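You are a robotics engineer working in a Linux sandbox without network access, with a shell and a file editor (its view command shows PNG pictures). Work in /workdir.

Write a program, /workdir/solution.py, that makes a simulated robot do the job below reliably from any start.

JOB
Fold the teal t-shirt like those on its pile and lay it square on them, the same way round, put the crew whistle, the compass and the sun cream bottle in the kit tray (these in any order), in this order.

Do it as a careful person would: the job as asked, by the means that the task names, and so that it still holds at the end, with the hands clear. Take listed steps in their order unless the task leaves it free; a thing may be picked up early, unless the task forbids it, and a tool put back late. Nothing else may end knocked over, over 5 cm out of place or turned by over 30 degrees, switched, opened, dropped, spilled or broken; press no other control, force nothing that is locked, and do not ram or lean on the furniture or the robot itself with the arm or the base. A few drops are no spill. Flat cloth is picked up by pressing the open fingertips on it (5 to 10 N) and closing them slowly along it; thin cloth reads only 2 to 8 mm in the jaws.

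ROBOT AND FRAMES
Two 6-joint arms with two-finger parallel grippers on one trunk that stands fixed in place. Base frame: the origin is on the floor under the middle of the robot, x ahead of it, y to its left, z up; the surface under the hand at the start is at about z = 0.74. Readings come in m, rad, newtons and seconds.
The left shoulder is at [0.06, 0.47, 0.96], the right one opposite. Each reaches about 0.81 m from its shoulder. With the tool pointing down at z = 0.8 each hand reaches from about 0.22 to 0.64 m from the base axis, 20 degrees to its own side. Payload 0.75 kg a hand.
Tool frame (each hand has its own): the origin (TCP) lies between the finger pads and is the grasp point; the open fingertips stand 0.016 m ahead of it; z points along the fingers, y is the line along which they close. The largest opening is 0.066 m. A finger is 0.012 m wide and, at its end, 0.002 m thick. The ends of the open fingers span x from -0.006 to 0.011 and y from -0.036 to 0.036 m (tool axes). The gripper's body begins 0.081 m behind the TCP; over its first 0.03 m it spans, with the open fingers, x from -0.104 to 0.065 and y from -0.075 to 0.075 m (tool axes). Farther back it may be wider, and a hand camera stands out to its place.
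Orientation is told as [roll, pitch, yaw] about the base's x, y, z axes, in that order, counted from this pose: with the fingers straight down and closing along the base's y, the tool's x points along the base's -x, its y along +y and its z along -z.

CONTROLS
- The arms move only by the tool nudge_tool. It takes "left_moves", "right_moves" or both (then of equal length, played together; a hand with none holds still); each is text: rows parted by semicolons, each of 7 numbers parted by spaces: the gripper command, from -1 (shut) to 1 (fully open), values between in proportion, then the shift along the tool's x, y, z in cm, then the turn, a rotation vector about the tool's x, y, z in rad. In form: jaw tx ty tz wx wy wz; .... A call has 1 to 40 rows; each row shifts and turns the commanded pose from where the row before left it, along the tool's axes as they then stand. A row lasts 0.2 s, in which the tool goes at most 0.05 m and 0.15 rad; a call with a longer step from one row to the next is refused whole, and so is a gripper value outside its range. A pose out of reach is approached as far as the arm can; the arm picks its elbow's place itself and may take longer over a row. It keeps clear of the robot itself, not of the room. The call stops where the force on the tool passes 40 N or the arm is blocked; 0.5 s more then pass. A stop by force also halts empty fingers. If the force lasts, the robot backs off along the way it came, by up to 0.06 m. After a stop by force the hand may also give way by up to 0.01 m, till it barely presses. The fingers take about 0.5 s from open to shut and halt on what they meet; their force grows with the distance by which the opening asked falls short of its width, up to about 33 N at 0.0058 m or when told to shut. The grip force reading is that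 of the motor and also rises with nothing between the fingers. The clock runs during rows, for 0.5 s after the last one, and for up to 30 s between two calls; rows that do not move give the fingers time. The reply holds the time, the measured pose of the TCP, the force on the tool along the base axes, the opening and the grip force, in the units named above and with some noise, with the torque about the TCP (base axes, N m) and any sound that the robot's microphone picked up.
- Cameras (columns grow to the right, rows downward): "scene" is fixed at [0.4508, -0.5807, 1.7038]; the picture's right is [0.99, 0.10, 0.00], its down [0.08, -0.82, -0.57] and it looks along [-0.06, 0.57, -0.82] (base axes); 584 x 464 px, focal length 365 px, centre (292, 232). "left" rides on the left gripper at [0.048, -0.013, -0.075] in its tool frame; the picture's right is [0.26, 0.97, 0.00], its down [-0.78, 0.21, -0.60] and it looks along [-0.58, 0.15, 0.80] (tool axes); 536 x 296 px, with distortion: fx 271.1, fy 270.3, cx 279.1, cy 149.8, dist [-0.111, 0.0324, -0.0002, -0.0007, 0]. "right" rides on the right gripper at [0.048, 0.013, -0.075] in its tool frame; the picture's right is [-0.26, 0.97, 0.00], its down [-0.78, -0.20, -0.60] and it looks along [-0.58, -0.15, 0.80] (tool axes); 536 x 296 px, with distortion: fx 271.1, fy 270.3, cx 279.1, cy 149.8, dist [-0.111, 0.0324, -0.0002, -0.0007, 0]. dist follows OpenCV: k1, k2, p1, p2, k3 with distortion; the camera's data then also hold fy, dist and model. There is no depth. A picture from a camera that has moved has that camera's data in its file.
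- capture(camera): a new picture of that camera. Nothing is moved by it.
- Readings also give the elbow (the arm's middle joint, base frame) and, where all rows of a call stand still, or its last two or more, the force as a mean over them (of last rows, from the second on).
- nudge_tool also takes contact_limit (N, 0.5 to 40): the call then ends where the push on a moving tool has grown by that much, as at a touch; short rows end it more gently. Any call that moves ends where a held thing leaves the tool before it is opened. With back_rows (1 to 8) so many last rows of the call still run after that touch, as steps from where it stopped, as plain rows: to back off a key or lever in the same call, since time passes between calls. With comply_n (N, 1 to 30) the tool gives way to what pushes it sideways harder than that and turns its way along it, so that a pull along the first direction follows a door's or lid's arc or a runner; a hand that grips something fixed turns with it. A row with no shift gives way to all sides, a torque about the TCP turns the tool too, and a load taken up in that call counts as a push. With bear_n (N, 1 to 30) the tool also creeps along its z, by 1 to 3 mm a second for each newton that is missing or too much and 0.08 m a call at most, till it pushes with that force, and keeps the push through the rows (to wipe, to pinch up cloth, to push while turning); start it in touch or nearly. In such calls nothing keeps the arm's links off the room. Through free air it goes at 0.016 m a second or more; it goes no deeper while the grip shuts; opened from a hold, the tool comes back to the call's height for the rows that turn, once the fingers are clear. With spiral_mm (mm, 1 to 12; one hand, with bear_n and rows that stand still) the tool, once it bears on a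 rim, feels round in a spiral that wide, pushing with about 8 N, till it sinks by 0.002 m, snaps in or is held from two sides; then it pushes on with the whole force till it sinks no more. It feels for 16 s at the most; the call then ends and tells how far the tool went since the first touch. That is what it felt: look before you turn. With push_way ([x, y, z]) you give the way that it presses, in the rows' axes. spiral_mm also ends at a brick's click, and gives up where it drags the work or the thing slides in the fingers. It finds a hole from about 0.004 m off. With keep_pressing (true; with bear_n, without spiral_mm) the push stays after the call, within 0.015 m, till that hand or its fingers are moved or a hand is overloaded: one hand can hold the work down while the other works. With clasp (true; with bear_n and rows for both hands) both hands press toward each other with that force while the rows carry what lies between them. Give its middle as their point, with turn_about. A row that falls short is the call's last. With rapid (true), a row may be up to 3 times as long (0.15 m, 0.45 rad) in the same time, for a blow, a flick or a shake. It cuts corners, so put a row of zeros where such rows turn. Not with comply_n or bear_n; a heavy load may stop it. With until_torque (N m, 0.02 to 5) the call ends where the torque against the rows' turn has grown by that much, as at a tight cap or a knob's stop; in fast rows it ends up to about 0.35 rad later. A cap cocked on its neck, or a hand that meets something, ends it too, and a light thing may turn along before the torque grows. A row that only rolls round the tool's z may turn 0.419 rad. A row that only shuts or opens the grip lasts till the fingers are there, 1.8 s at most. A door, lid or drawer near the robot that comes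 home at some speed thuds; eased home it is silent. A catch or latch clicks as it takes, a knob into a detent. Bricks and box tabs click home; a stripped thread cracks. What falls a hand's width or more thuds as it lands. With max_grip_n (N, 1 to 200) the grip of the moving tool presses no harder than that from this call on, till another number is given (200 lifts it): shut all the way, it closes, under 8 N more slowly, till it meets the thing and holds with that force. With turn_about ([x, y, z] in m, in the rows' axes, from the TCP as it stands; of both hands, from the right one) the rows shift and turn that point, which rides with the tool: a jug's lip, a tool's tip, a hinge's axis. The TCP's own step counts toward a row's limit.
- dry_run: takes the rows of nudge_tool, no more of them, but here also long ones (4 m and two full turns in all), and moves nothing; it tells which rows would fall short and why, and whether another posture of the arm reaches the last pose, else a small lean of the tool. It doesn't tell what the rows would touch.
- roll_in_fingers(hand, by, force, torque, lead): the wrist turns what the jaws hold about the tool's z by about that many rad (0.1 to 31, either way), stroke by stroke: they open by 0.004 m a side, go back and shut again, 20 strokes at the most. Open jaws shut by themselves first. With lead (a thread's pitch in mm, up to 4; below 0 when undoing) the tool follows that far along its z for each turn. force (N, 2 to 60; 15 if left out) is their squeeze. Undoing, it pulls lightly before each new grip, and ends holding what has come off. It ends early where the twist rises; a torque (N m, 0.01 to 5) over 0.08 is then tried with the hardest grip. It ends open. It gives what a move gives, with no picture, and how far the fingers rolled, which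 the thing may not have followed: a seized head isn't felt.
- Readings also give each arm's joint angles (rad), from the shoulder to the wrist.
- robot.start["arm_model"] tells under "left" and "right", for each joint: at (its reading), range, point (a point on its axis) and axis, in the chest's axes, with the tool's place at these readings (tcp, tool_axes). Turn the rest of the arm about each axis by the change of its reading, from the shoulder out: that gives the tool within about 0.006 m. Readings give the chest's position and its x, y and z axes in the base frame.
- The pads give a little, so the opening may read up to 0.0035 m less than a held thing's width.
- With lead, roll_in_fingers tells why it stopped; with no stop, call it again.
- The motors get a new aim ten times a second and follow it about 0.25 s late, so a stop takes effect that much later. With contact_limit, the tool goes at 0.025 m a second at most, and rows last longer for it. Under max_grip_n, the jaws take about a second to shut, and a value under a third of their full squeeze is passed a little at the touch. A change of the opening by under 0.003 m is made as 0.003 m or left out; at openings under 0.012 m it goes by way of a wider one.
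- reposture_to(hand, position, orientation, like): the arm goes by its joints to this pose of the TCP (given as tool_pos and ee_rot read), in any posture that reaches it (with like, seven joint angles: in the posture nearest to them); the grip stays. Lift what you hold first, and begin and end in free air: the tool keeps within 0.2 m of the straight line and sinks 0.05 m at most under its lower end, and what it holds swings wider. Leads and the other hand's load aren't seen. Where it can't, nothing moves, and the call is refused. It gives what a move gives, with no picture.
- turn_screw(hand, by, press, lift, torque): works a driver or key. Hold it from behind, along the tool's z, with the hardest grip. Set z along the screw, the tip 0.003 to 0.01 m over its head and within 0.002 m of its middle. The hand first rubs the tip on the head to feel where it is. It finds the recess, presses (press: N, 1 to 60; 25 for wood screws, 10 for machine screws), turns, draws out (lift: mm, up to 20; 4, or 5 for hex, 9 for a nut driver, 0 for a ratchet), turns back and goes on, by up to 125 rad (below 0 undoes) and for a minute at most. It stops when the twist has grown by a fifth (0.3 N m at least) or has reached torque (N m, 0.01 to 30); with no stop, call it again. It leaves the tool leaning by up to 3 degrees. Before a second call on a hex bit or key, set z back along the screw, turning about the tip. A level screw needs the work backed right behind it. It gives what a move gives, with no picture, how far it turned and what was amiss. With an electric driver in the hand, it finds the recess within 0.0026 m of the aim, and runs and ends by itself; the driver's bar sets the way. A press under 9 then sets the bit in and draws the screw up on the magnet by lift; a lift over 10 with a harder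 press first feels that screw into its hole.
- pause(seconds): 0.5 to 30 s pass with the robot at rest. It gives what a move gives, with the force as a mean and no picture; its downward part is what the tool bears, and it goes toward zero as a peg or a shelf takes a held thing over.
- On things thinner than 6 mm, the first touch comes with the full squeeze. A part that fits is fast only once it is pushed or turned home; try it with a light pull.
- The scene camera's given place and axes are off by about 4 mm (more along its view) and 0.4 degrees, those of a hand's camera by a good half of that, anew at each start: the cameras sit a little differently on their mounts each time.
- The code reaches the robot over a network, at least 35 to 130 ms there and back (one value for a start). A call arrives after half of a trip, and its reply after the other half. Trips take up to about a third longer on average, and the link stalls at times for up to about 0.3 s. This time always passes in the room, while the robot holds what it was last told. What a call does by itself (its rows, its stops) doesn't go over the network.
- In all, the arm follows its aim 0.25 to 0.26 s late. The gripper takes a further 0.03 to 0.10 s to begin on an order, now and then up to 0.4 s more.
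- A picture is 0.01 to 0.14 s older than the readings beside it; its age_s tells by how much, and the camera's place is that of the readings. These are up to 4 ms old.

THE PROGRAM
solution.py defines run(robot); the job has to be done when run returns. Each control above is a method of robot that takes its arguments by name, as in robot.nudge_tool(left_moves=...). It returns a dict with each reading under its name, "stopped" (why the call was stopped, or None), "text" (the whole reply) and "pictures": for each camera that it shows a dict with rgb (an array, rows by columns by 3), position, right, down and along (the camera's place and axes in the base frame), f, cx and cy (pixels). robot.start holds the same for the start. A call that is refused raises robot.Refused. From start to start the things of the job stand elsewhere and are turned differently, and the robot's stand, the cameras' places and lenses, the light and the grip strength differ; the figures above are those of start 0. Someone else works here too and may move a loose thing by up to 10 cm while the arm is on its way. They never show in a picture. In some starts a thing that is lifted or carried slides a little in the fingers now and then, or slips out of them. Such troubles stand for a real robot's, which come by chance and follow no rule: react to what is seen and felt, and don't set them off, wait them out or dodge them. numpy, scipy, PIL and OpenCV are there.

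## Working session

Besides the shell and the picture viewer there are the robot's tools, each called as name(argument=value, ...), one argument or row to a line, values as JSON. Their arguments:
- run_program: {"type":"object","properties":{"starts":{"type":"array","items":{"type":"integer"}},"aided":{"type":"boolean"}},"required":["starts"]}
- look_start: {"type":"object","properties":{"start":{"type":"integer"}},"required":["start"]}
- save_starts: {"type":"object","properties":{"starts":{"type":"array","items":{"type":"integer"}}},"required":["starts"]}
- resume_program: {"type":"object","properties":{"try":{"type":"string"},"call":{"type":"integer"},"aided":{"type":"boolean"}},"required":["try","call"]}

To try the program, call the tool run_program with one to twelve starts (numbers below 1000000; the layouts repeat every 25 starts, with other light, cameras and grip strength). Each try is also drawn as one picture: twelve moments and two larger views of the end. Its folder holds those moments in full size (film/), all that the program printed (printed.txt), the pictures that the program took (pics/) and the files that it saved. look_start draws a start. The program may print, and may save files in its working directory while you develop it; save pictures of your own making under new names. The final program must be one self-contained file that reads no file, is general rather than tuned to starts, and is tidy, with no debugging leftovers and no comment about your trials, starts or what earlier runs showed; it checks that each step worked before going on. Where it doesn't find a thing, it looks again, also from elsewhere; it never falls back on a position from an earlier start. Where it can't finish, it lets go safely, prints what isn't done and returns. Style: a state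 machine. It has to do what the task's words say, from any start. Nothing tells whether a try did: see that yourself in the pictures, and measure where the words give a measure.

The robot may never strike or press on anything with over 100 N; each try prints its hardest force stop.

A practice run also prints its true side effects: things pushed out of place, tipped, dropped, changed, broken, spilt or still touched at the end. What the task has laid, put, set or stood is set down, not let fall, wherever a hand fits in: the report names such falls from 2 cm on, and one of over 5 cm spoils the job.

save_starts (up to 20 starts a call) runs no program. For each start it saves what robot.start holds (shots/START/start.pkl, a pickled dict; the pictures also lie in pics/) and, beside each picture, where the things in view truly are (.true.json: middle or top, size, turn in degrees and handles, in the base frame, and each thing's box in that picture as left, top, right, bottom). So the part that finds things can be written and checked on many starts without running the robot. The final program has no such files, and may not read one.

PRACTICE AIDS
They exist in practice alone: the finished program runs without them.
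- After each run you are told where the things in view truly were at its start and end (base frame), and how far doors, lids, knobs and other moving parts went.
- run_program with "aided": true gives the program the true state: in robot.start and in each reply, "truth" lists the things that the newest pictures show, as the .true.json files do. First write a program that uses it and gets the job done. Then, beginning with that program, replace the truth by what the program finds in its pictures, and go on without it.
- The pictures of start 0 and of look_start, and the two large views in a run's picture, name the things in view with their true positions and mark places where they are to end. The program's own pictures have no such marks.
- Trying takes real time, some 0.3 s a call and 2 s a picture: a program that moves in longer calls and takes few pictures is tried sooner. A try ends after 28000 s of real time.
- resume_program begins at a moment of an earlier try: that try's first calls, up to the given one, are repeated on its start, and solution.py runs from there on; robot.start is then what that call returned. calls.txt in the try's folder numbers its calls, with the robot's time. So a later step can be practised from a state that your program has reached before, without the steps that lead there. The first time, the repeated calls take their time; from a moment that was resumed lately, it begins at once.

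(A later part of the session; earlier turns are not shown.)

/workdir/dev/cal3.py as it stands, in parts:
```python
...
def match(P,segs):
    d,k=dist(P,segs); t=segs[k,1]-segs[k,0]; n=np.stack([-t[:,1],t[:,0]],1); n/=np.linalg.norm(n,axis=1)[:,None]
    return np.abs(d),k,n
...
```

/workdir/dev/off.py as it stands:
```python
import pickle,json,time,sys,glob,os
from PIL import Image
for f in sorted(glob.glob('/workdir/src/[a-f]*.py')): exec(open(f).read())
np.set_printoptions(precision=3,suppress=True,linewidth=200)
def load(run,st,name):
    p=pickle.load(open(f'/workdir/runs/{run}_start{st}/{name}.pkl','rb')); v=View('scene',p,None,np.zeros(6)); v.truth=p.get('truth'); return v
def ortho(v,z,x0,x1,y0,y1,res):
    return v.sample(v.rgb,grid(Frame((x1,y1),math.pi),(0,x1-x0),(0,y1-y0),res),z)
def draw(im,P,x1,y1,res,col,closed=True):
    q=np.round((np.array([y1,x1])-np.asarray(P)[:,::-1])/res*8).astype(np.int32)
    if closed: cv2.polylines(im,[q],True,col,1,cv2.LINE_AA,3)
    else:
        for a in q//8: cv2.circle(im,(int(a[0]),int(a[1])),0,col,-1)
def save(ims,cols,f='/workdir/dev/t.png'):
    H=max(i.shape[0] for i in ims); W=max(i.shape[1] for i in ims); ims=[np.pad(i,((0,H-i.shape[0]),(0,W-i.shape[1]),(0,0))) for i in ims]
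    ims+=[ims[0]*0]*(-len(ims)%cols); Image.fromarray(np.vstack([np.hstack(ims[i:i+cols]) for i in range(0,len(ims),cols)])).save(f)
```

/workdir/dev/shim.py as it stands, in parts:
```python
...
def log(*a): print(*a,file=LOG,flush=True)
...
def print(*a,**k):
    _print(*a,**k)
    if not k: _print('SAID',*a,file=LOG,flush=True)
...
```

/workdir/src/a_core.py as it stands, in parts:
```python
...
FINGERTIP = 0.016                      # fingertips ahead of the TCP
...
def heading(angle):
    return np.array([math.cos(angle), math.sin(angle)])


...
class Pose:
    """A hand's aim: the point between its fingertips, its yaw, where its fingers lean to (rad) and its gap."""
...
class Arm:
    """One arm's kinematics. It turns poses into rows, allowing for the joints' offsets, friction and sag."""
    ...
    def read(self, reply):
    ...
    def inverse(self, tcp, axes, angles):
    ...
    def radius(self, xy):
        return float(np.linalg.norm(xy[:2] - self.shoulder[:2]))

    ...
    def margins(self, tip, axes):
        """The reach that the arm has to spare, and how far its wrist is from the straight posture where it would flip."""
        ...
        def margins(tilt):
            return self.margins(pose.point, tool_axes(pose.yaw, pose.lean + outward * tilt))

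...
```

View /workdir/dev/t.png

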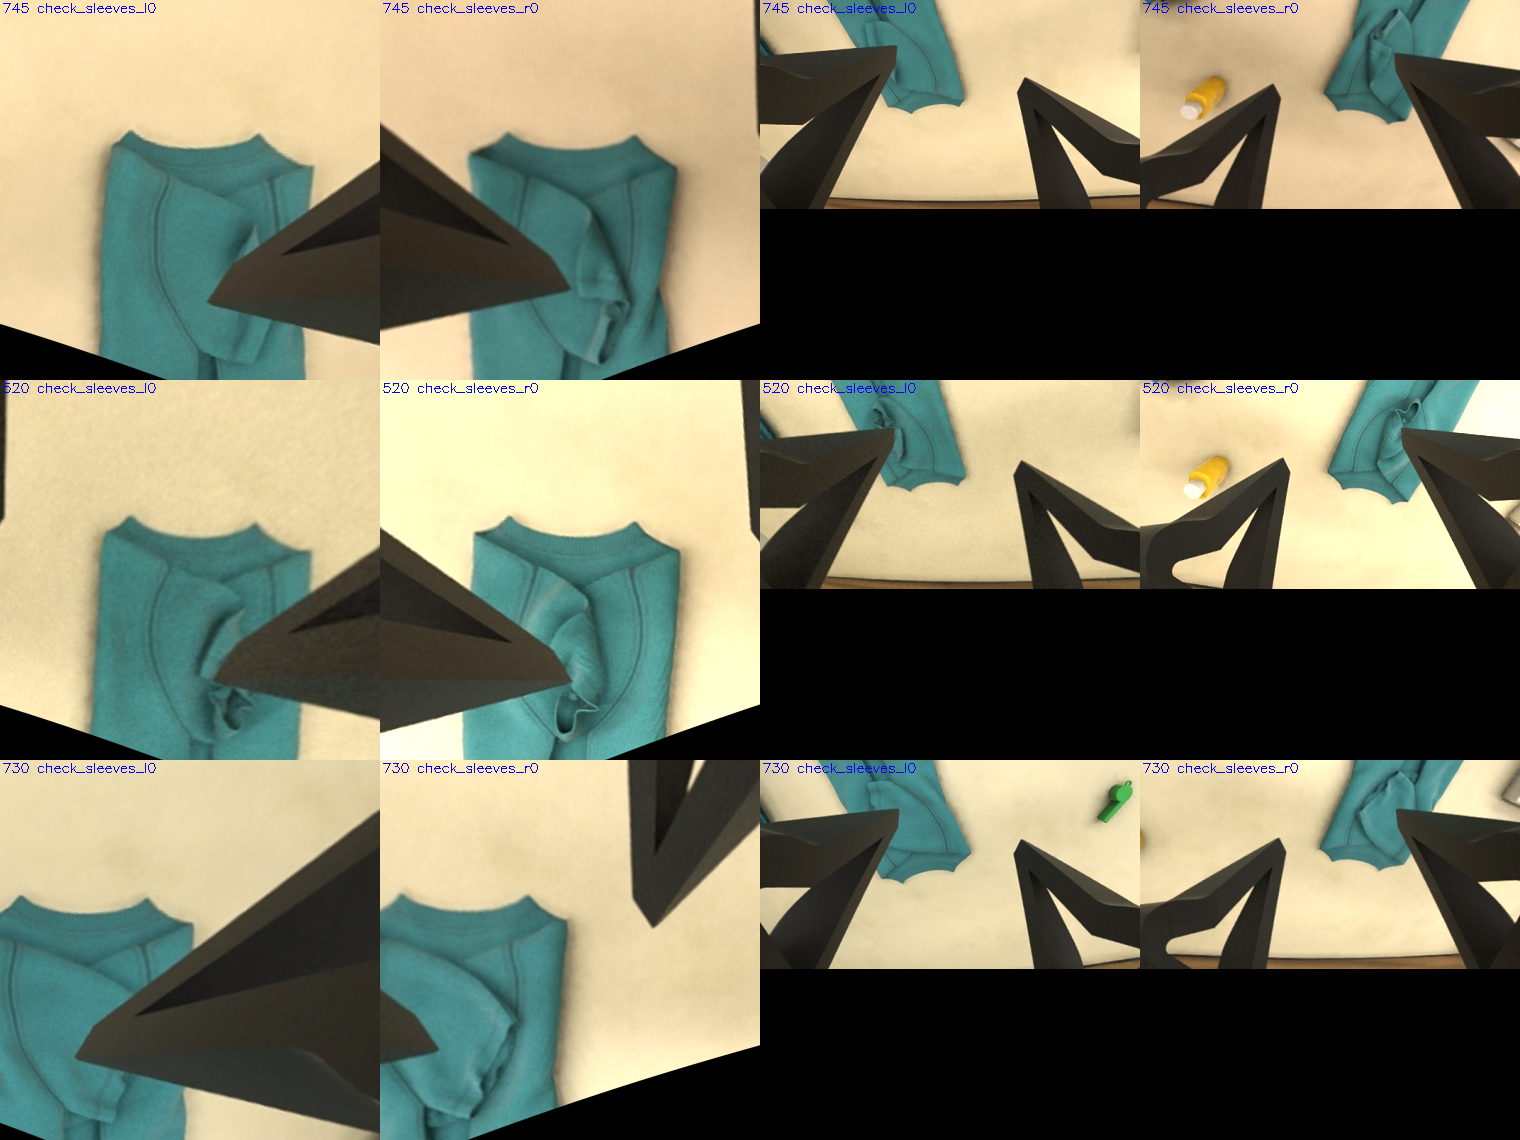

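```bash
cd /workdir && cat > dev/reach2.py <<'E'
exec(open('/workdir/dev/off.py').read())
S=pickle.load(open('/workdir/shots/20/start.pkl','rb')); A=Arm('left',S); E=pickle.load(open('/workdir/runs/047_start745/errors.pkl','rb')); print(E['left'][6:],E['right'][6:])
print(np.array(S['arm_model']['left']['range'])[A.JOINTS].T, A.shoulder)
A.offsets=E['left'][6:]
for xy in ((0.603,0.012),(0.611,0.002),(0.62,-0.005)):
  for z in (0.731,0.72):
    print(xy,z,'r=%.3f'%A.radius(np.array(xy))); ang=A.angles
    for t in np.arange(0.5,1.05,0.07):
        p=Pose(xy,z,-0.8,heading(-0.79)*t); ax=p.axes; m=A.margins(p.point,ax)
        w=p.point-0.216*ax[:,2]-A.shoulder
        a=A.inverse(p.point-FINGERTIP*ax[:,2],ax,np.array([-0.7,1.3,0.3,0,0.7,0])); print('   tilt %.0f span %.4f m %.4f %.3f'%(math.degrees(t),np.linalg.norm(w),*m),a)
E
python dev/reach2.py; grep -h -B1 -A1 "out of reach" runs/030_start104/log.txt runs/046_start701/log.txt | cut -c1-220 | head -20; python - <<'E'
import json,glob,collections
c=collections.Counter()
for s in range(25):
    T=[t for f in glob.glob(f'/workdir/shots/{s}/pics/000_*.true.json') for t in json.load(open(f))['things'] if t['name']=='teal t-shirt']
    c[tuple(round(x,2) for x in T[0]['centre'][:2])]+=1
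print(c)
E
```

```text
[-0.001  0.001  0.005  0.017 -0.032  0.019] [-0.018 -0.001  0.01   0.034 -0.003  0.02 ]
[[-3.054 -1.815  0.035 -3.054 -1.833 -3.054]
 [ 3.054  1.222  3.107  3.054  2.199  3.054]] [0.06 0.47 0.96]
(0.603, 0.012) 0.731 r=0.711
   tilt 29 span 0.6087 m -0.0275 0.789 [  0.686 -17.223  37.518   0.052 -17.65   -0.121]
   tilt 33 span 0.5963 m -0.0113 0.525 [  0.683 -17.223  37.546   0.064 -17.747  -0.13 ]
   tilt 37 span 0.5848 m -0.0043 0.351 [  0.681 -17.12   37.37    0.073 -17.744  -0.131]
   tilt 41 span 0.5741 m -0.0001 0.202 [  -0.884  -16.968   48.896 -115.37   -33.171  -80.906]
   tilt 45 span 0.5644 m 0.0025 0.064 [ -5.607 -42.107  87.42  -18.757   1.037  18.711]
   tilt 49 span 0.5558 m 0.0040 -0.065 [  0.674 -17.723  38.712   6.791 -18.671  -6.871]
   tilt 53 span 0.5484 m 0.0045 -0.189 [  0.672 -17.729  38.771  -1.906 -18.949   1.825]
   tilt 57 span 0.5422 m 0.0043 -0.308 [  0.67  -17.727  38.818  -0.86  -18.982   0.779]
(0.603, 0.012) 0.72 r=0.711
   tilt 29 span 0.6095 m -0.0293 0.771 [  0.686 -17.629  38.374   0.069 -18.1    -0.152]
   tilt 33 span 0.5973 m -0.0140 0.516 [  0.683 -17.214  37.565   0.065 -17.775  -0.132]
   tilt 37 span 0.5859 m -0.0069 0.340 [  0.681 -17.108  37.385   0.074 -17.77   -0.133]
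   tilt 41 span 0.5754 m -0.0027 0.190 [-24.454 -10.746  43.546 -18.766 -17.796  18.713]
   tilt 45 span 0.5660 m -0.0002 0.052 [-8.717  9.961 33.086  6.404 -7.858  3.11 ]
   tilt 49 span 0.5576 m 0.0013 -0.077 [  0.674 -17.696  38.696   9.967 -19.019 -10.049]
   tilt 53 span 0.5504 m 0.0017 -0.201 [  0.672 -17.701  38.755  -1.793 -18.946   1.712]
   tilt 57 span 0.5446 m 0.0015 -0.319 [  0.67  -17.698  38.801  -0.801 -18.989   0.72 ]
(0.611, 0.002) 0.731 r=0.723
   tilt 29 span 0.6212 m -0.0292 0.790 [  0.69  -17.526  38.127   0.058 -17.955  -0.134]
   tilt 33 span 0.6088 m -0.0287 0.706 [  0.688 -17.45   38.002   0.071 -17.976  -0.142]
   tilt 37 span 0.5972 m -0.0136 0.449 [  0.686 -17.218  37.564   0.074 -17.84   -0.134]
   tilt 41 span 0.5865 m -0.0070 0.276 [ 10.913  -3.28   27.698  98.636  24.79  110.708]
   tilt 45 span 0.5768 m -0.0033 0.129 [ -18.172  101.674 -112.18   -27.988    6.172  -22.345]
   tilt 49 span 0.5681 m -0.0011 -0.007 [  0.679 -17.672  38.602   6.654 -18.619  -6.729]
   tilt 53 span 0.5607 m -0.0001 -0.135 [  0.677 -17.683  38.67   -2.344 -18.975   2.268]
   tilt 57 span 0.5545 m 0.0001 -0.256 [  0.675 -17.684  38.723  -1.232 -18.951   1.156]
(0.611, 0.002) 0.72 r=0.723
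   tilt 29 span 0.6220 m -0.0300 0.772 [  0.69  -17.512  38.134   0.058 -17.976  -0.136]
   tilt 33 span 0.6098 m -0.0305 0.688 [  0.688 -17.269  37.672   0.063 -17.828  -0.129]
   tilt 37 span 0.5984 m -0.0165 0.443 [  0.686 -17.211  37.587   0.075 -17.87   -0.137]
   tilt 41 span 0.5878 m -0.0097 0.267 [  0.683 -17.585  38.38   -6.137 -12.072  12.346]
   tilt 45 span 0.5783 m -0.0060 0.118 [-32.974   3.571  32.519  21.888  -2.367  45.093]
   tilt 49 span 0.5699 m -0.0039 -0.018 [  0.679 -17.645  38.585   9.813 -19.071  -9.889]
   tilt 53 span 0.5627 m -0.0029 -0.145 [  0.678 -17.655  38.652   0.857 -18.731  -0.932]
   tilt 57 span 0.5567 m -0.0028 -0.266 [  0.675 -17.655  38.704  -1.145 -18.955   1.069]
(0.62, -0.005) 0.731 r=0.734
   tilt 29 span 0.6326 m -0.0406 0.791 [  0.689 -16.909  36.879   0.035 -17.325  -0.094]
   tilt 33 span 0.6202 m -0.0286 0.707 [  0.687 -17.482  38.063   0.069 -18.005  -0.143]
   tilt 37 span 0.6086 m -0.0301 0.622 [  0.685 -17.518  38.166   0.093 -18.142  -0.165]
   tilt 41 span 0.5979 m -0.0157 0.370 [  0.683 -17.208  37.576   0.088 -17.931  -0.145]
   tilt 45 span 0.5881 m -0.0098 0.200 [ 120.295  -90.869   41.583   48.763  -15.77  -166.223]
   tilt 49 span 0.5794 m -0.0066 0.055 [  0.679 -17.617  38.485   3.438 -19.139  -3.511]
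   tilt 53 span 0.5719 m -0.0049 -0.078 [  0.677 -17.634  38.565  -2.582 -19.019   2.509]
   tilt 57 span 0.5656 m -0.0043 -0.203 [  0.675 -17.64   38.626  -1.77  -18.947   1.697]
(0.62, -0.005) 0.72 r=0.734
   tilt 29 span 0.6334 m -0.0414 0.774 [  0.689 -17.294  37.684   0.044 -17.745  -0.115]
   tilt 33 span 0.6211 m -0.0303 0.690 [  0.687 -17.304  37.74    0.061 -17.86   -0.13 ]
   tilt 37 span 0.6097 m -0.0319 0.604 [  0.685 -17.338  37.84    0.081 -17.996  -0.148]
   tilt 41 span 0.5992 m -0.0189 0.366 [  0.683 -17.204  37.605   0.09  -17.964  -0.149]
   tilt 45 span 0.5896 m -0.0127 0.192 [-91.81  -17.61   42.494 -48.466  35.147   3.426]
   tilt 49 span 0.5812 m -0.0094 0.046 [  0.679 -17.589  38.465   3.446 -19.131  -3.52 ]
   tilt 53 span 0.5739 m -0.0078 -0.087 [  0.677 -17.605  38.545  -2.554 -19.012   2.48 ]
   tilt 57 span 0.5679 m -0.0073 -0.211 [  0.675 -17.611  38.605  -1.685 -18.946   1.611]
pick_up    c97 t=174/1118 l [0.24  0.451 0.77 ] e=[1. 1. 0.] yaw=0.0 tilt=0 F=[ 2. -1.  3.] gap=0.0659
      ! left hand out of reach, approached as far as the arm can: row 2 (row 2: the arm would meet the robot's body; short by 0.005 m and 0.0 rad)
pick_up    c98 t=175/1119 l [0.24  0.449 0.746] e=[ 1. -1.  3.] yaw=0.0 tilt=0 F=[3. 1. 3.] gap=0.0659
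--
pick_up    c136 t=245/2169 l [0.207 0.559 0.77 ] e=[-0.  0. -0.] yaw=-0.3 tilt=9 F=[0. 2. 3.] gap=0.0462
      ! left hand out of reach, approached as far as the arm can: row 2 (row 2: the arm would meet the robot's body; short by 0.004 m and 0.0 rad)
pick_up    c137 t=246/2170 l [0.205 0.56  0.749] e=[2. 0. 4.] yaw=-0.4 tilt=9 F=[2. 1. 3.] gap=0.0462
Counter({(0.46, 0.05): 21, (0.41, 0.05): 2, (0.41, 0.0): 1, (0.46, -0.05): 1})
```

```bash
cd /workdir && cat > dev/spots.py <<'E'
import glob,re,sys,numpy as np
R=[]
for run in sys.argv[1].split(','):
  for d in sorted(glob.glob(f'/workdir/runs/{run}_start*')):
    try: L=open(d+'/log.txt').read(); b=L.split('STATE fold_in_half')[1].split('STATE')[0]
    except Exception: continue
    y=float(re.findall(r'calibrate \((.*?),(.*?),',L)[-1][1]); x=float(re.findall(r'calibrate \((.*?),(.*?),',L)[-1][0]); o=[]
    for h,s in (('l',1),('r',-1)):
        ls=[l for l in b.split('\n') if re.match(r'(hover|press_and_) +c\d+ \S+ '+h,l)]; l=ls[0]
        p=np.array(re.search(r'\[(.*?)\]',l).group(1).split(),float)-np.array(re.search(r'e=\[(.*?)\]',l).group(1).split(),float)/1000
        o+=[p[0],p[1]-y,np.hypot(p[0]-.06,p[1]-.47*s),max(int(re.search(r'tilt=(\d+)',l).group(1)) for l in ls)]
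    R.append([int(d.split('start')[-1]),x,y]+o)
R=np.array(R); np.set_printoptions(precision=3,suppress=True,linewidth=200)
for sel,n in ((R[:,2]>0.03,'y=+.05'),(abs(R[:,2])<0.03,'y=0'),(R[:,2]<-0.03,'y=-.05')):
    M=R[sel]; print(n,len(M))
    if len(M)>6: print(' mean',M.mean(0)[1:]); print(' sd  ',M.std(0)[1:]); print(M[np.argsort(-M[:,9])[:8]])
    else: print(M)
E
python dev/spots.py 030,031,032,034,038,039,040,041,046,047
```

```text
y=+.05 87
 mean [ 0.224  0.05   0.597  0.072  0.64  28.161  0.593 -0.077  0.693 36.356]
 sd   [0.015 0.003 0.006 0.008 0.008 0.476 0.006 0.007 0.008 3.202]
[[740.      0.224   0.05    0.607   0.066   0.652  28.      0.61   -0.06    0.717  48.   ]
 [100.      0.229   0.051   0.594   0.083   0.631  28.      0.605  -0.064   0.711  45.   ]
 [212.      0.228   0.051   0.602   0.074   0.642  28.      0.603  -0.064   0.71   43.   ]
 [601.      0.22    0.055   0.601   0.084   0.634  29.      0.593  -0.059   0.708  41.   ]
 [217.      0.237   0.052   0.595   0.075   0.636  28.      0.603  -0.068   0.708  42.   ]
 [215.      0.223   0.049   0.602   0.068   0.647  29.      0.603  -0.067   0.707  41.   ]
 [501.      0.221   0.055   0.596   0.088   0.628  28.      0.594  -0.064   0.705  40.   ]
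 [667.      0.239   0.055   0.598   0.079   0.634  29.      0.598  -0.069   0.705  40.   ]]
y=0 3
[[118.      0.179   0.001   0.59    0.072   0.662  28.      0.579  -0.082   0.649  29.   ]
 [318.      0.179  -0.001   0.59    0.066   0.667  28.      0.578  -0.087   0.644  29.   ]
 [718.      0.179   0.003   0.588   0.076   0.657  28.      0.58   -0.083   0.65   28.   ]]
y=-.05 4
[[120.      0.23   -0.05    0.598   0.082   0.694  37.      0.596  -0.075   0.637  28.   ]
 [320.      0.228  -0.054   0.604   0.067   0.71   42.      0.593  -0.079   0.631  28.   ]
 [520.      0.23   -0.051   0.601   0.064   0.708  41.      0.586  -0.082   0.625  28.   ]
 [745.      0.23   -0.051   0.612   0.054   0.723  89.      0.592  -0.077   0.632  28.   ]]
```

```bash
cd /workdir && grep -B14 -A8 "STOP" runs/047_start745/log.txt | cut -c1-200; for s in 734 746; do echo == $s; grep -B16 -A8 "SAID pick_up" runs/047_start$s/log.txt | cut -c1-200; done; for s in 732 736; do echo == $s; grep -B10 -A3 "SAID p" runs/047_start$s/log.txt | cut -c1-200; done
```

```text
   find_thing check_tray_l1 whistle (0.267,0.399,0.17) shape0 fit=0.87 view=0.94
STATE find_thing c118
look_down  c119 t=222/2277 l [0.268 0.404 0.985] e=[-1. -2.  5.] yaw=1.6 tilt=25 F=[ 4. -1.  1.] gap=0.0659
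   pic find_thing_l1 c120
   find_thing find_thing_l1 kit tra (0.534,0.395,1.57) shape0 fit=0.93 view=0.49
   find_thing find_thing_l1 compass (0.559,0.436,0.00) shape0 fit=0.97 view=0.73
   find_thing find_thing_l1 whistle (0.270,0.398,0.26) shape0 fit=0.84 view=1.00
STATE pick_up c120
pick_up    c122 t=226/2284 l [0.256 0.392 0.809] e=[-2. -2. -0.] yaw=0.3 tilt=1 F=[ 1. -0.  2.] gap=0.0659
   pic pick_up_l1 c123
   find_thing pick_up_l1 whistle (0.272,0.393,0.26) shape0 fit=0.85 view=1.00
pick_up    c124 t=228/2286 l [0.275 0.392 0.768] e=[ 3. -1. -1.] yaw=0.3 tilt=0 F=[-4.  0.  3.] gap=0.0468
pick_up    c125 t=229/2288 l [0.267 0.394 0.741] e=[-5.  1. -2.] yaw=0.3 tilt=1 F=[1. 0. 3.] gap=0.0468
SAID pick_up: the fingers missed the whistle
      ! STOP stopped in row 1 (left hand): the force on the tool passed its limit at 50 N (the readings are from after the stop); the commanded pose is now the mea
let_go_saf c128 t=232/2292 l [0.265 0.4   0.92 ] e=[-0.  6.  0.] yaw=0.3 tilt=1 F=[ 0. -1. -5.] gap=0.0356
let_go_saf c130 t=234/2294 r [ 0.425 -0.403  1.096] e=[0. 0. 0.] yaw=-0.7 tilt=25 F=[ 1. -0.  0.] gap=0.0659
STATE find_thing c130
look_down  c131 t=237/2297 l [0.271 0.405 0.982] e=[-0.  1.  2.] yaw=1.6 tilt=24 F=[ 1. -1. -4.] gap=0.0659
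   pic find_thing_l2 c132
   find_thing find_thing_l2 kit tra (0.536,0.400,1.57) shape0 fit=0.94 view=0.48
   find_thing find_thing_l2 compass (0.560,0.436,0.00) shape0 fit=0.97 view=0.86
   find_thing find_thing_l2 whistle (0.298,0.342,0.35) shape0 fit=0.82 view=1.00
== 734
look_down  c87 t=166/2017 l [0.361 0.363 1.057] e=[-0. -1. -3.] yaw=1.6 tilt=24 F=[-4.  1. -2.] gap=0.066
   pic check_tray_l0 c88
   find_thing check_tray_l0 kit tra (0.359,0.368,2.53) shape0 fit=0.96 view=1.00
   find_thing check_tray_l0 compass (0.327,0.637,0.00) shape0 fit=0.86 view=1.00
   find_thing check_tray_l0 whistle (0.246,0.519,6.11) shape0 fit=0.84 view=1.00
STATE find_thing c88
look_down  c89 t=168/2021 l [0.328 0.643 0.978] e=[ 0. -1. -2.] yaw=1.6 tilt=24 F=[-3. -3. -2.] gap=0.066
   pic find_thing_l0 c90
   find_thing find_thing_l0 compass (0.327,0.640,0.00) shape0 fit=0.98 view=1.00
   find_thing find_thing_l0 whistle (0.248,0.522,6.02) shape0 fit=0.85 view=0.98
STATE pick_up c90
pick_up    c92 t=172/2027 l [0.315 0.639 0.808] e=[-0. -1.  0.] yaw=0.0 tilt=0 F=[2. 0. 2.] gap=0.066
   pic pick_up_l0 c93
   find_thing pick_up_l0 compass (0.328,0.638,0.00) shape0 fit=0.96 view=0.98
pick_up    c94 t=174/2030 l [0.331 0.64  0.768] e=[ 3.  2. -0.] yaw=0.0 tilt=1 F=[-2. -0.  2.] gap=0.066
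pick_up    c95 t=175/2032 l [0.324 0.635 0.743] e=[-4. -3. -0.] yaw=0.0 tilt=0 F=[ 2. -0.  2.] gap=0.066
SAID pick_up: the fingers missed the compass
let_go_saf c98 t=179/2036 l [0.323 0.635 0.916] e=[-1.  1. -4.] yaw=-0.0 tilt=1 F=[ 0. -0. -3.] gap=0.036
let_go_saf c100 t=180/2038 r [ 0.297 -0.501  0.981] e=[-0.  0.  0.] yaw=-0.0 tilt=0 F=[ 2. -1.  1.] gap=0.0468
STATE find_thing c100
look_down  c101 t=184/2042 l [0.328 0.648 0.978] e=[-1.  1. -2.] yaw=1.6 tilt=25 F=[-4. -5. -1.] gap=0.0639
   pic find_thing_l1 c102
   find_thing find_thing_l1 compass (0.259,0.588,0.00) shape0 fit=0.96 view=1.00
   find_thing find_thing_l1 whistle (0.247,0.518,6.11) shape0 fit=0.88 view=0.89
look_down  c103 t=187/2046 l [0.265 0.588 0.98 ] e=[-0. -2.  0.] yaw=0.6 tilt=25 F=[ 4.  4. -0.] gap=0.0639
== 746
look_down  c86 t=174/2095 l [0.396 0.407 1.061] e=[-1. -0.  1.] yaw=1.6 tilt=24 F=[-6.  1. -4.] gap=0.0658
   pic check_tray_l0 c87
   find_thing check_tray_l0 kit tra (0.391,0.384,3.05) shape0 fit=0.94 view=1.00
   find_thing check_tray_l0 compass (0.284,0.575,0.00) shape0 fit=0.95 view=1.00
   find_thing check_tray_l0 whistle (0.489,0.502,1.83) shape0 fit=0.81 view=1.00
STATE find_thing c87
look_down  c88 t=176/2099 l [0.285 0.582 0.981] e=[-0.  0.  1.] yaw=1.6 tilt=25 F=[2. 1. 2.] gap=0.0658
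   pic find_thing_l0 c89
   find_thing find_thing_l0 compass (0.289,0.575,0.00) shape0 fit=0.93 view=1.00
   find_thing find_thing_l0 whistle (0.488,0.509,1.57) shape0 fit=0.65 view=0.61
STATE pick_up c89
pick_up    c91 t=180/2105 l [0.281 0.575 0.806] e=[ 4. -0. -2.] yaw=0.0 tilt=0 F=[1. 0. 2.] gap=0.0658
   pic pick_up_l0 c92
   find_thing pick_up_l0 compass (0.287,0.579,0.00) shape0 fit=0.97 view=0.98
pick_up    c93 t=182/2108 l [0.288 0.581 0.769] e=[1. 1. 1.] yaw=0.0 tilt=0 F=[-4. -2.  2.] gap=0.0658
pick_up    c94 t=183/2109 l [0.285 0.577 0.744] e=[-2. -2.  1.] yaw=0.0 tilt=0 F=[2. 0. 3.] gap=0.0658
SAID pick_up: the fingers missed the compass
let_go_saf c97 t=187/2113 l [0.279 0.576 0.915] e=[-6. -2. -5.] yaw=-0.0 tilt=1 F=[-1.  2. -4.] gap=0.036
let_go_saf c99 t=188/2115 r [ 0.298 -0.498  0.975] e=[ 0.  0. -0.] yaw=-0.0 tilt=0 F=[-1. -0. -0.] gap=0.047
STATE find_thing c99
look_down  c100 t=192/2119 l [0.293 0.584 0.981] e=[3. 3. 1.] yaw=1.6 tilt=25 F=[-3. -4. -2.] gap=0.064
   pic find_thing_l1 c101
   find_thing find_thing_l1 compass (0.351,0.512,0.00) shape0 fit=0.97 view=1.00
   find_thing find_thing_l1 whistle (0.490,0.509,1.66) shape0 fit=0.63 view=0.67
look_down  c102 t=195/2122 l [0.358 0.515 0.98 ] e=[1. 1. 0.] yaw=0.6 tilt=25 F=[-6. -2. -2.] gap=0.064
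== 732
lower      c122 t=226/2109 r [0.401 0.001 0.799] e=[1. 1. 3.] yaw=-1.2 tilt=1 F=[ 9. 10.  3.] gap=0.0272
      ! STOP stopped in row 2 (right hand): the force on the tool changed by as much as was asked; the commanded pose now lies on the row's line, as far along as t
lower      c123 t=228/2112 r [0.4   0.001 0.799] e=[-1.  0. 24.] yaw=-1.2 tilt=1 F=[-4. -5.  0.] gap=0.0272
lower      c124 t=228/2114 r [0.4   0.001 0.799] e=[0. 0. 3.] yaw=-1.2 tilt=1 F=[-3. -3.  8.] gap=0.0272
      ! STOP stopped in row 5 (right hand): the force on the tool changed by as much as was asked; the commanded pose now lies on the row's line, as far along as t
lower      c125 t=230/2116 r [0.402 0.004 0.799] e=[ 2.  3. 24.] yaw=-1.2 tilt=2 F=[-4. -6. -1.] gap=0.0272
lower      c126 t=231/2117 r [0.402 0.005 0.799] e=[-0.  0.  3.] yaw=-1.2 tilt=2 F=[ 4.  5. 11.] gap=0.0272
      ! STOP stopped in row 2 (right hand): the force on the tool changed by as much as was asked; the commanded pose now lies on the row's line, as far along as t
lower      c127 t=232/2119 r [0.402 0.005 0.799] e=[ 0.  1. 24.] yaw=-1.2 tilt=2 F=[-3. -5. -1.] gap=0.0272
set_down   c128 t=233/2121 r [0.402 0.002 0.799] e=[2. 2. 4.] yaw=-1.2 tilt=1 F=[-5. -6.  5.] gap=0.0272
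SAID pass_on: the sun cream bottle met something on its way down
let_go_saf c130 t=235/2123 l [0.318 0.372 1.066] e=[0. 1. 0.] yaw=1.6 tilt=25 F=[-1. -1. -1.] gap=0.0656
lower      c131 t=236/2124 r [0.402 0.002 0.799] e=[-0.  0.  2.] yaw=-1.2 tilt=1 F=[ 1.  3. 16.] gap=0.0272
let_go_saf c133 t=239/2128 r [0.403 0.002 0.9  ] e=[  1.  -0. -20.] yaw=-1.2 tilt=2 F=[-2. -2. -3.] gap=0.0392
== 736
pick_up    c143 t=250/2241 l [ 0.406 -0.002  0.817] e=[ 0.  0. -1.] yaw=0.0 tilt=0 F=[-9. 10. -1.] gap=0.0513
pick_up    c144 t=252/2242 l [0.406 0.    0.776] e=[-1.  2.  1.] yaw=0.0 tilt=0 F=[ 2. -4.  2.] gap=0.0513
   pick_up PICK sun cream bottle tilt 0.00 gap 0.0273
STATE put_in_tray c145
carry      c147 t=257/2251 l [0.272 0.373 0.824] e=[ 2. -3.  1.] yaw=-0.1 tilt=0 F=[ 5. -3. -2.] gap=0.0273
lower      c148 t=258/2252 l [0.27  0.377 0.822] e=[1. 0. 1.] yaw=-0.1 tilt=0 F=[ 2. -2. -1.] gap=0.0273
      ! STOP stopped in row 7 (left hand): the force on the tool changed by as much as was asked; the commanded pose now lies on the row's line, as far along as th
lower      c149 t=260/2255 l [0.27  0.376 0.796] e=[-0. -1. 17.] yaw=-0.1 tilt=0 F=[ 3. -1.  1.] gap=0.0273
lower      c150 t=261/2256 l [0.27  0.376 0.796] e=[0. 0. 3.] yaw=-0.1 tilt=0 F=[-3.  2. 20.] gap=0.0273
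set_down   c151 t=262/2258 l [0.267 0.376 0.82 ] e=[-2.  0. -3.] yaw=-0.1 tilt=1 F=[-0.  2. -6.] gap=0.0273
SAID put_in_tray: the sun cream bottle met something on its way down
STATE pass_on c151
carry      c152 t=266/2264 l [0.398 0.001 0.816] e=[-2.  1. -3.] yaw=0.0 tilt=0 F=[-8. 11. -1.] gap=0.0273
lower      c153 t=267/2266 l [ 0.4   -0.001  0.813] e=[ 0. -1.  0.] yaw=0.0 tilt=0 F=[-8. 12. -2.] gap=0.0273
      ! STOP stopped in row 2 (left hand): the force on the tool changed by as much as was asked; the commanded pose now lies on the row's line, as far along as th
lower      c154 t=268/2268 l [0.398 0.005 0.796] e=[-3.  6. 21.] yaw=-0.0 tilt=1 F=[-3.  4. -2.] gap=0.0273
lower      c155 t=269/2269 l [0.399 0.005 0.795] e=[2. 1. 2.] yaw=-0.0 tilt=1 F=[ 4. -6.  8.] gap=0.0273
      ! STOP stopped in row 4 (left hand): the force on the tool changed by as much as was asked; the commanded pose now lies on the row's line, as far along as th
lower      c156 t=271/2272 l [0.4   0.003 0.795] e=[ 0. -2. 20.] yaw=-0.0 tilt=0 F=[-4.  5.  0.] gap=0.0273
lower      c157 t=272/2273 l [0.4   0.003 0.795] e=[ 0. -0.  3.] yaw=-0.0 tilt=0 F=[-7.  8.  4.] gap=0.0273
      ! STOP stopped in row 1 (left hand): the force on the tool changed by as much as was asked; the commanded pose now lies on the row's line, as far along as th
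lower      c158 t=273/2275 l [0.399 0.004 0.794] e=[-1.  1. 19.] yaw=-0.0 tilt=0 F=[-3.  5. -2.] gap=0.0273
set_down   c159 t=274/2277 l [0.399 0.    0.819] e=[-1.  0. -0.] yaw=0.0 tilt=1 F=[-3.  4. -4.] gap=0.0273
SAID pass_on: the sun cream bottle met something on its way down
lower      c160 t=275/2278 l [0.399 0.    0.816] e=[-1. -0.  0.] yaw=0.0 tilt=1 F=[  8. -10.  -1.] gap=0.0273
      ! STOP stopped in row 10 (left hand): the force on the tool changed by as much as was asked; the commanded pose now lies on the row's line, as far along as t
lower      c161 t=277/2283 l [ 0.402 -0.004  0.794] e=[ 3. -4. 46.] yaw=0.0 tilt=0 F=[-6.  8. -2.] gap=0.0273
```

```bash
cd /workdir && cat src/f_*.py
```

```text
# ---------------------------------------------------------------- handling the kit

TRAY_FLOOR = 0.004
RELAYS = np.array([(0.40, 0.0), (0.47, -0.04), (0.34, 0.05)])      # where one hand sets a thing down for the other
SEARCH_SPOTS = [np.array(spot) for spot in ((0.36, 0.42), (0.54, 0.42), (0.32, 0.60), (0.52, 0.60), (0.58, -0.30), (0.58, -0.50),
                                            (0.45, 0.15), (0.45, -0.10), (0.36, -0.58), (0.28, 0.20), (0.28, -0.10))]
SLOTS = {COMPASS: (-0.02, -0.03, math.pi / 2), WHISTLE: (-0.022, 0.036, 0.0), BOTTLE: (0.04, 0.0, 0.0)}    # u is toward the robot


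class Survey:
    """Where the tray and the things of the kit were last seen."""

    def __init__(self, rig):
        self.rig, self.seen, self.latest = rig, {}, {}

    def note(self, view):
        self.latest = {thing: find_thing(view, thing) for thing in (TRAY,) + KIT}
        for thing, seen in self.latest.items():
            if seen and (thing not in self.seen or view.arm and seen.fit > 0.7 and seen.in_view > 0.9):
                self.seen[thing] = seen
        return self.latest

    def locate(self, thing):
        """Looks at the thing from straight above: where it was last seen, and then all over the table."""
        if thing not in self.seen:
            self.note(self.rig.look('scene'))
        spots, second_looks = list(SEARCH_SPOTS), 4
        if thing in self.seen:
            last = self.seen[thing].frame.origin
            spots = [last] + sorted(spots, key=lambda spot: np.linalg.norm(spot - last))
        while spots:
            spot = spots.pop(0)
            hand = self.rig.nearer_hand(spot)
            self.rig.make_room(hand)
            yaw = SIDE[hand] * (1.57, 0.6)[second_looks % 2]
            seen = self.note(self.rig.look_down(hand, spot, 1.16 if thing is TRAY else 1.08, yaw))[thing]
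            plain = seen and (seen.fit > 0.65 and seen.in_view > 0.9 or not second_looks)
            if plain and np.linalg.norm(seen.frame.origin - spot) < 0.07:
                self.seen[thing] = seen
                return seen
            if seen and second_looks:
                spots.insert(0, seen.frame.origin)
                second_looks -= 1
        self.seen.pop(thing, None)
        raise Failed('the %s is not to be seen' % thing.name)

    def others(self, thing):
        return [seen for other, seen in self.seen.items() if other is not thing]


def inside_tray(seen, tray):
    return seen and (np.abs(tray.frame.local(seen.footprint[:, 0])) < (0.088, 0.078)).all()


def grip_pose(shape, xy, yaw, tilt, gap):
    """The pose with the pads round a thing that stands on the table, the fingers tilted in the pads' plane."""
    lean = tilt * heading(yaw)
    beyond = lean * min(FINGERTIP, (shape.height - shape.grip_height) / 2)
    return Pose(xy + beyond, TABLE + shape.grip_height + 0.011 * abs(tilt), yaw, lean, gap)


def turns_of(angle, period):
    """The yaws within the wrist's range that differ from this one by whole periods."""
    return [yaw for yaw in wrap(angle, period) + period * np.arange(-8, 9) if abs(yaw) < 1.9]


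def easiest(rig, hand, poses, cost):
    """The cheapest of the poses that clears the robot; a lean that the arm has to add counts as a cost."""
    arm = rig.arms[hand]

    def whole_cost(pose):
        return cost(pose) + 3 * np.linalg.norm(arm.leaning(pose).lean - pose.lean) + 0.1 * abs(pose.yaw)

    def clear(pose):
        return pose.xy[0] > 0.33 or rig.clears_body(hand, pose.but(by=(-0.006, 0.0), up=-0.004))

    poses = sorted(poses, key=whole_cost)
    return next(filter(clear, poses[:30]), poses[0])


def plan_grip(rig, hand, seen, obstacles):
    """The pose in which to grip a thing: square to it, upright, and with room for the fingers, as far as can be."""
    shape, poses = seen.shape, []

    def askew(yaw):
        return abs(wrap(yaw - seen.frame.angle, math.pi))

    def cost(pose):
        fingers = [Frame(pose.xy, pose.yaw).at(0, side * (pose.gap / 2 + 0.006)) for side in (1, -1)]
        room = min([other.distance(finger) for other in obstacles for finger in fingers] + [0.02])
        return np.linalg.norm(pose.lean) + 40 * (0.02 - room) + (0.8 * askew(pose.yaw) if shape.period else 0.0)

    for yaw in turns_of(seen.frame.angle, math.pi / 8):
        if askew(yaw) < shape.slack:
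            gap = min(OPEN, shape.width(yaw - seen.frame.angle) + 0.024)
            poses += [grip_pose(shape, seen.frame.origin, yaw, tilt, gap) for tilt in np.linspace(-0.9, 0.9, 13)]
    pose = rig.arms[hand].leaning(easiest(rig, hand, poses, cost))
    return pose.but(up=abs(pose.axes[2, 1]) * pose.gap / 2)


def pick_up(rig, hand, thing, seen, obstacles):
    """Grips the thing after a last look at it. Gives how far the fingers are tilted against the thing."""
    arm, shape = rig.arms[hand], seen.shape
    rig.make_room(hand)
    pose = plan_grip(rig, hand, seen, obstacles)
    clear = shape.height + 0.01 - shape.grip_height
    over = pose.shifted((0.012, 0.0, -clear - 0.04)).but(gap=OPEN)
    rig.move({hand: [over.but(z=max(0.9, over.z)), over]})
    again = find_thing(rig.look(hand), thing, [other for other in thing.shapes if other.height == shape.height])
    if not again or np.linalg.norm(again.frame.origin - seen.frame.origin) > 0.025:
        raise Failed('the %s is no longer where it was' % thing.name)
    twist = wrap(again.frame.angle - seen.frame.angle, math.pi) if shape.period else 0.0
    pose = pose.but(by=again.frame.origin - seen.frame.origin, yaw=pose.yaw + np.clip(twist / 2, -0.15, 0.15))
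    rig.move({hand: [pose.shifted((0.0, 0.0, -clear))]})
    rig.move({hand: [pose]}, step=0.015)
    if arm.force[2] > 8:
        rig.move({hand: [pose.but(z=arm.tip[2] + 0.004)]})
    rig.grip([hand], 0.0)
    if not 0.6 * shape.width() < arm.gap < pose.gap - 0.008:
        raise Failed('the fingers missed the %s' % thing.name)
    return math.atan2(-arm.axes[2, 0], -arm.axes[2, 2])


def check_hold(arm, width):
    if arm.gap < 0.6 * width:
        raise Failed('the thing slipped from the fingers')


def carry(rig, hand, via, end, obstacles):
    """Carries what the hand holds to just above a pose, low over the table and just over what is in the way."""
    arm = rig.arms[hand]
    begin, width = arm.goal, arm.gap
    route = [begin.xy] + via + [end.xy]
    passed = np.vstack([np.linspace(a, b, 20) for a, b in zip(route, route[1:])])
    z = end.z + max([0.02] + [height + 0.009 for near, height in obstacles if min(map(near, passed)) < 0.045])
    rig.move({hand: [begin.but(z=z)] + [begin.toward(end, 0.6).but(xy=xy, z=z) for xy in via] + [end.but(z=z)]}, step=0.025)
    check_hold(arm, width)


def set_down(rig, hand, end):
    """Lowers what the hand holds to a pose and lets go. If it meets something on the way, lifts it again and gives False."""
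    arm = rig.arms[hand]
    over, width = arm.goal, arm.gap
    rig.lower(hand, end.z)
    check_hold(arm, width)
    if arm.tip[2] > end.z + 0.016:
        rig.move({hand: [over]}, step=0.015)
        return False
    rig.grip([hand], min(OPEN, arm.gap + 0.014))
    clear = arm.goal.shifted((0.0, 0.0, -0.06))
    rig.move({hand: [clear, clear.but(z=0.92)]}, step=0.02)
    return True


def slot_poses(thing, seen, grip_yaw, tilt, tray):
    """The poses that put the held thing in its place in the tray."""
    frame = min((tray.frame.moved(angle=quarter * math.pi / 2) for quarter in range(4)), key=lambda frame: frame.u[0])
    u, v, angle = SLOTS[thing]
    if thing is BOTTLE and seen.shape is not thing.shapes[0]:
        angle = math.pi / 2
    outline = np.vstack(seen.shape.outlines)
    middle = (outline.min(0) + outline.max(0)) / 2
    poses = []
    for yaw in turns_of(frame.angle + angle, math.pi):
        gripped = Frame(frame.at(u, v), seen.frame.angle + yaw - grip_yaw).at(*-middle)
        poses.append(grip_pose(seen.shape, gripped, yaw, tilt, 0.0).but(up=TRAY_FLOOR))
    return poses
```

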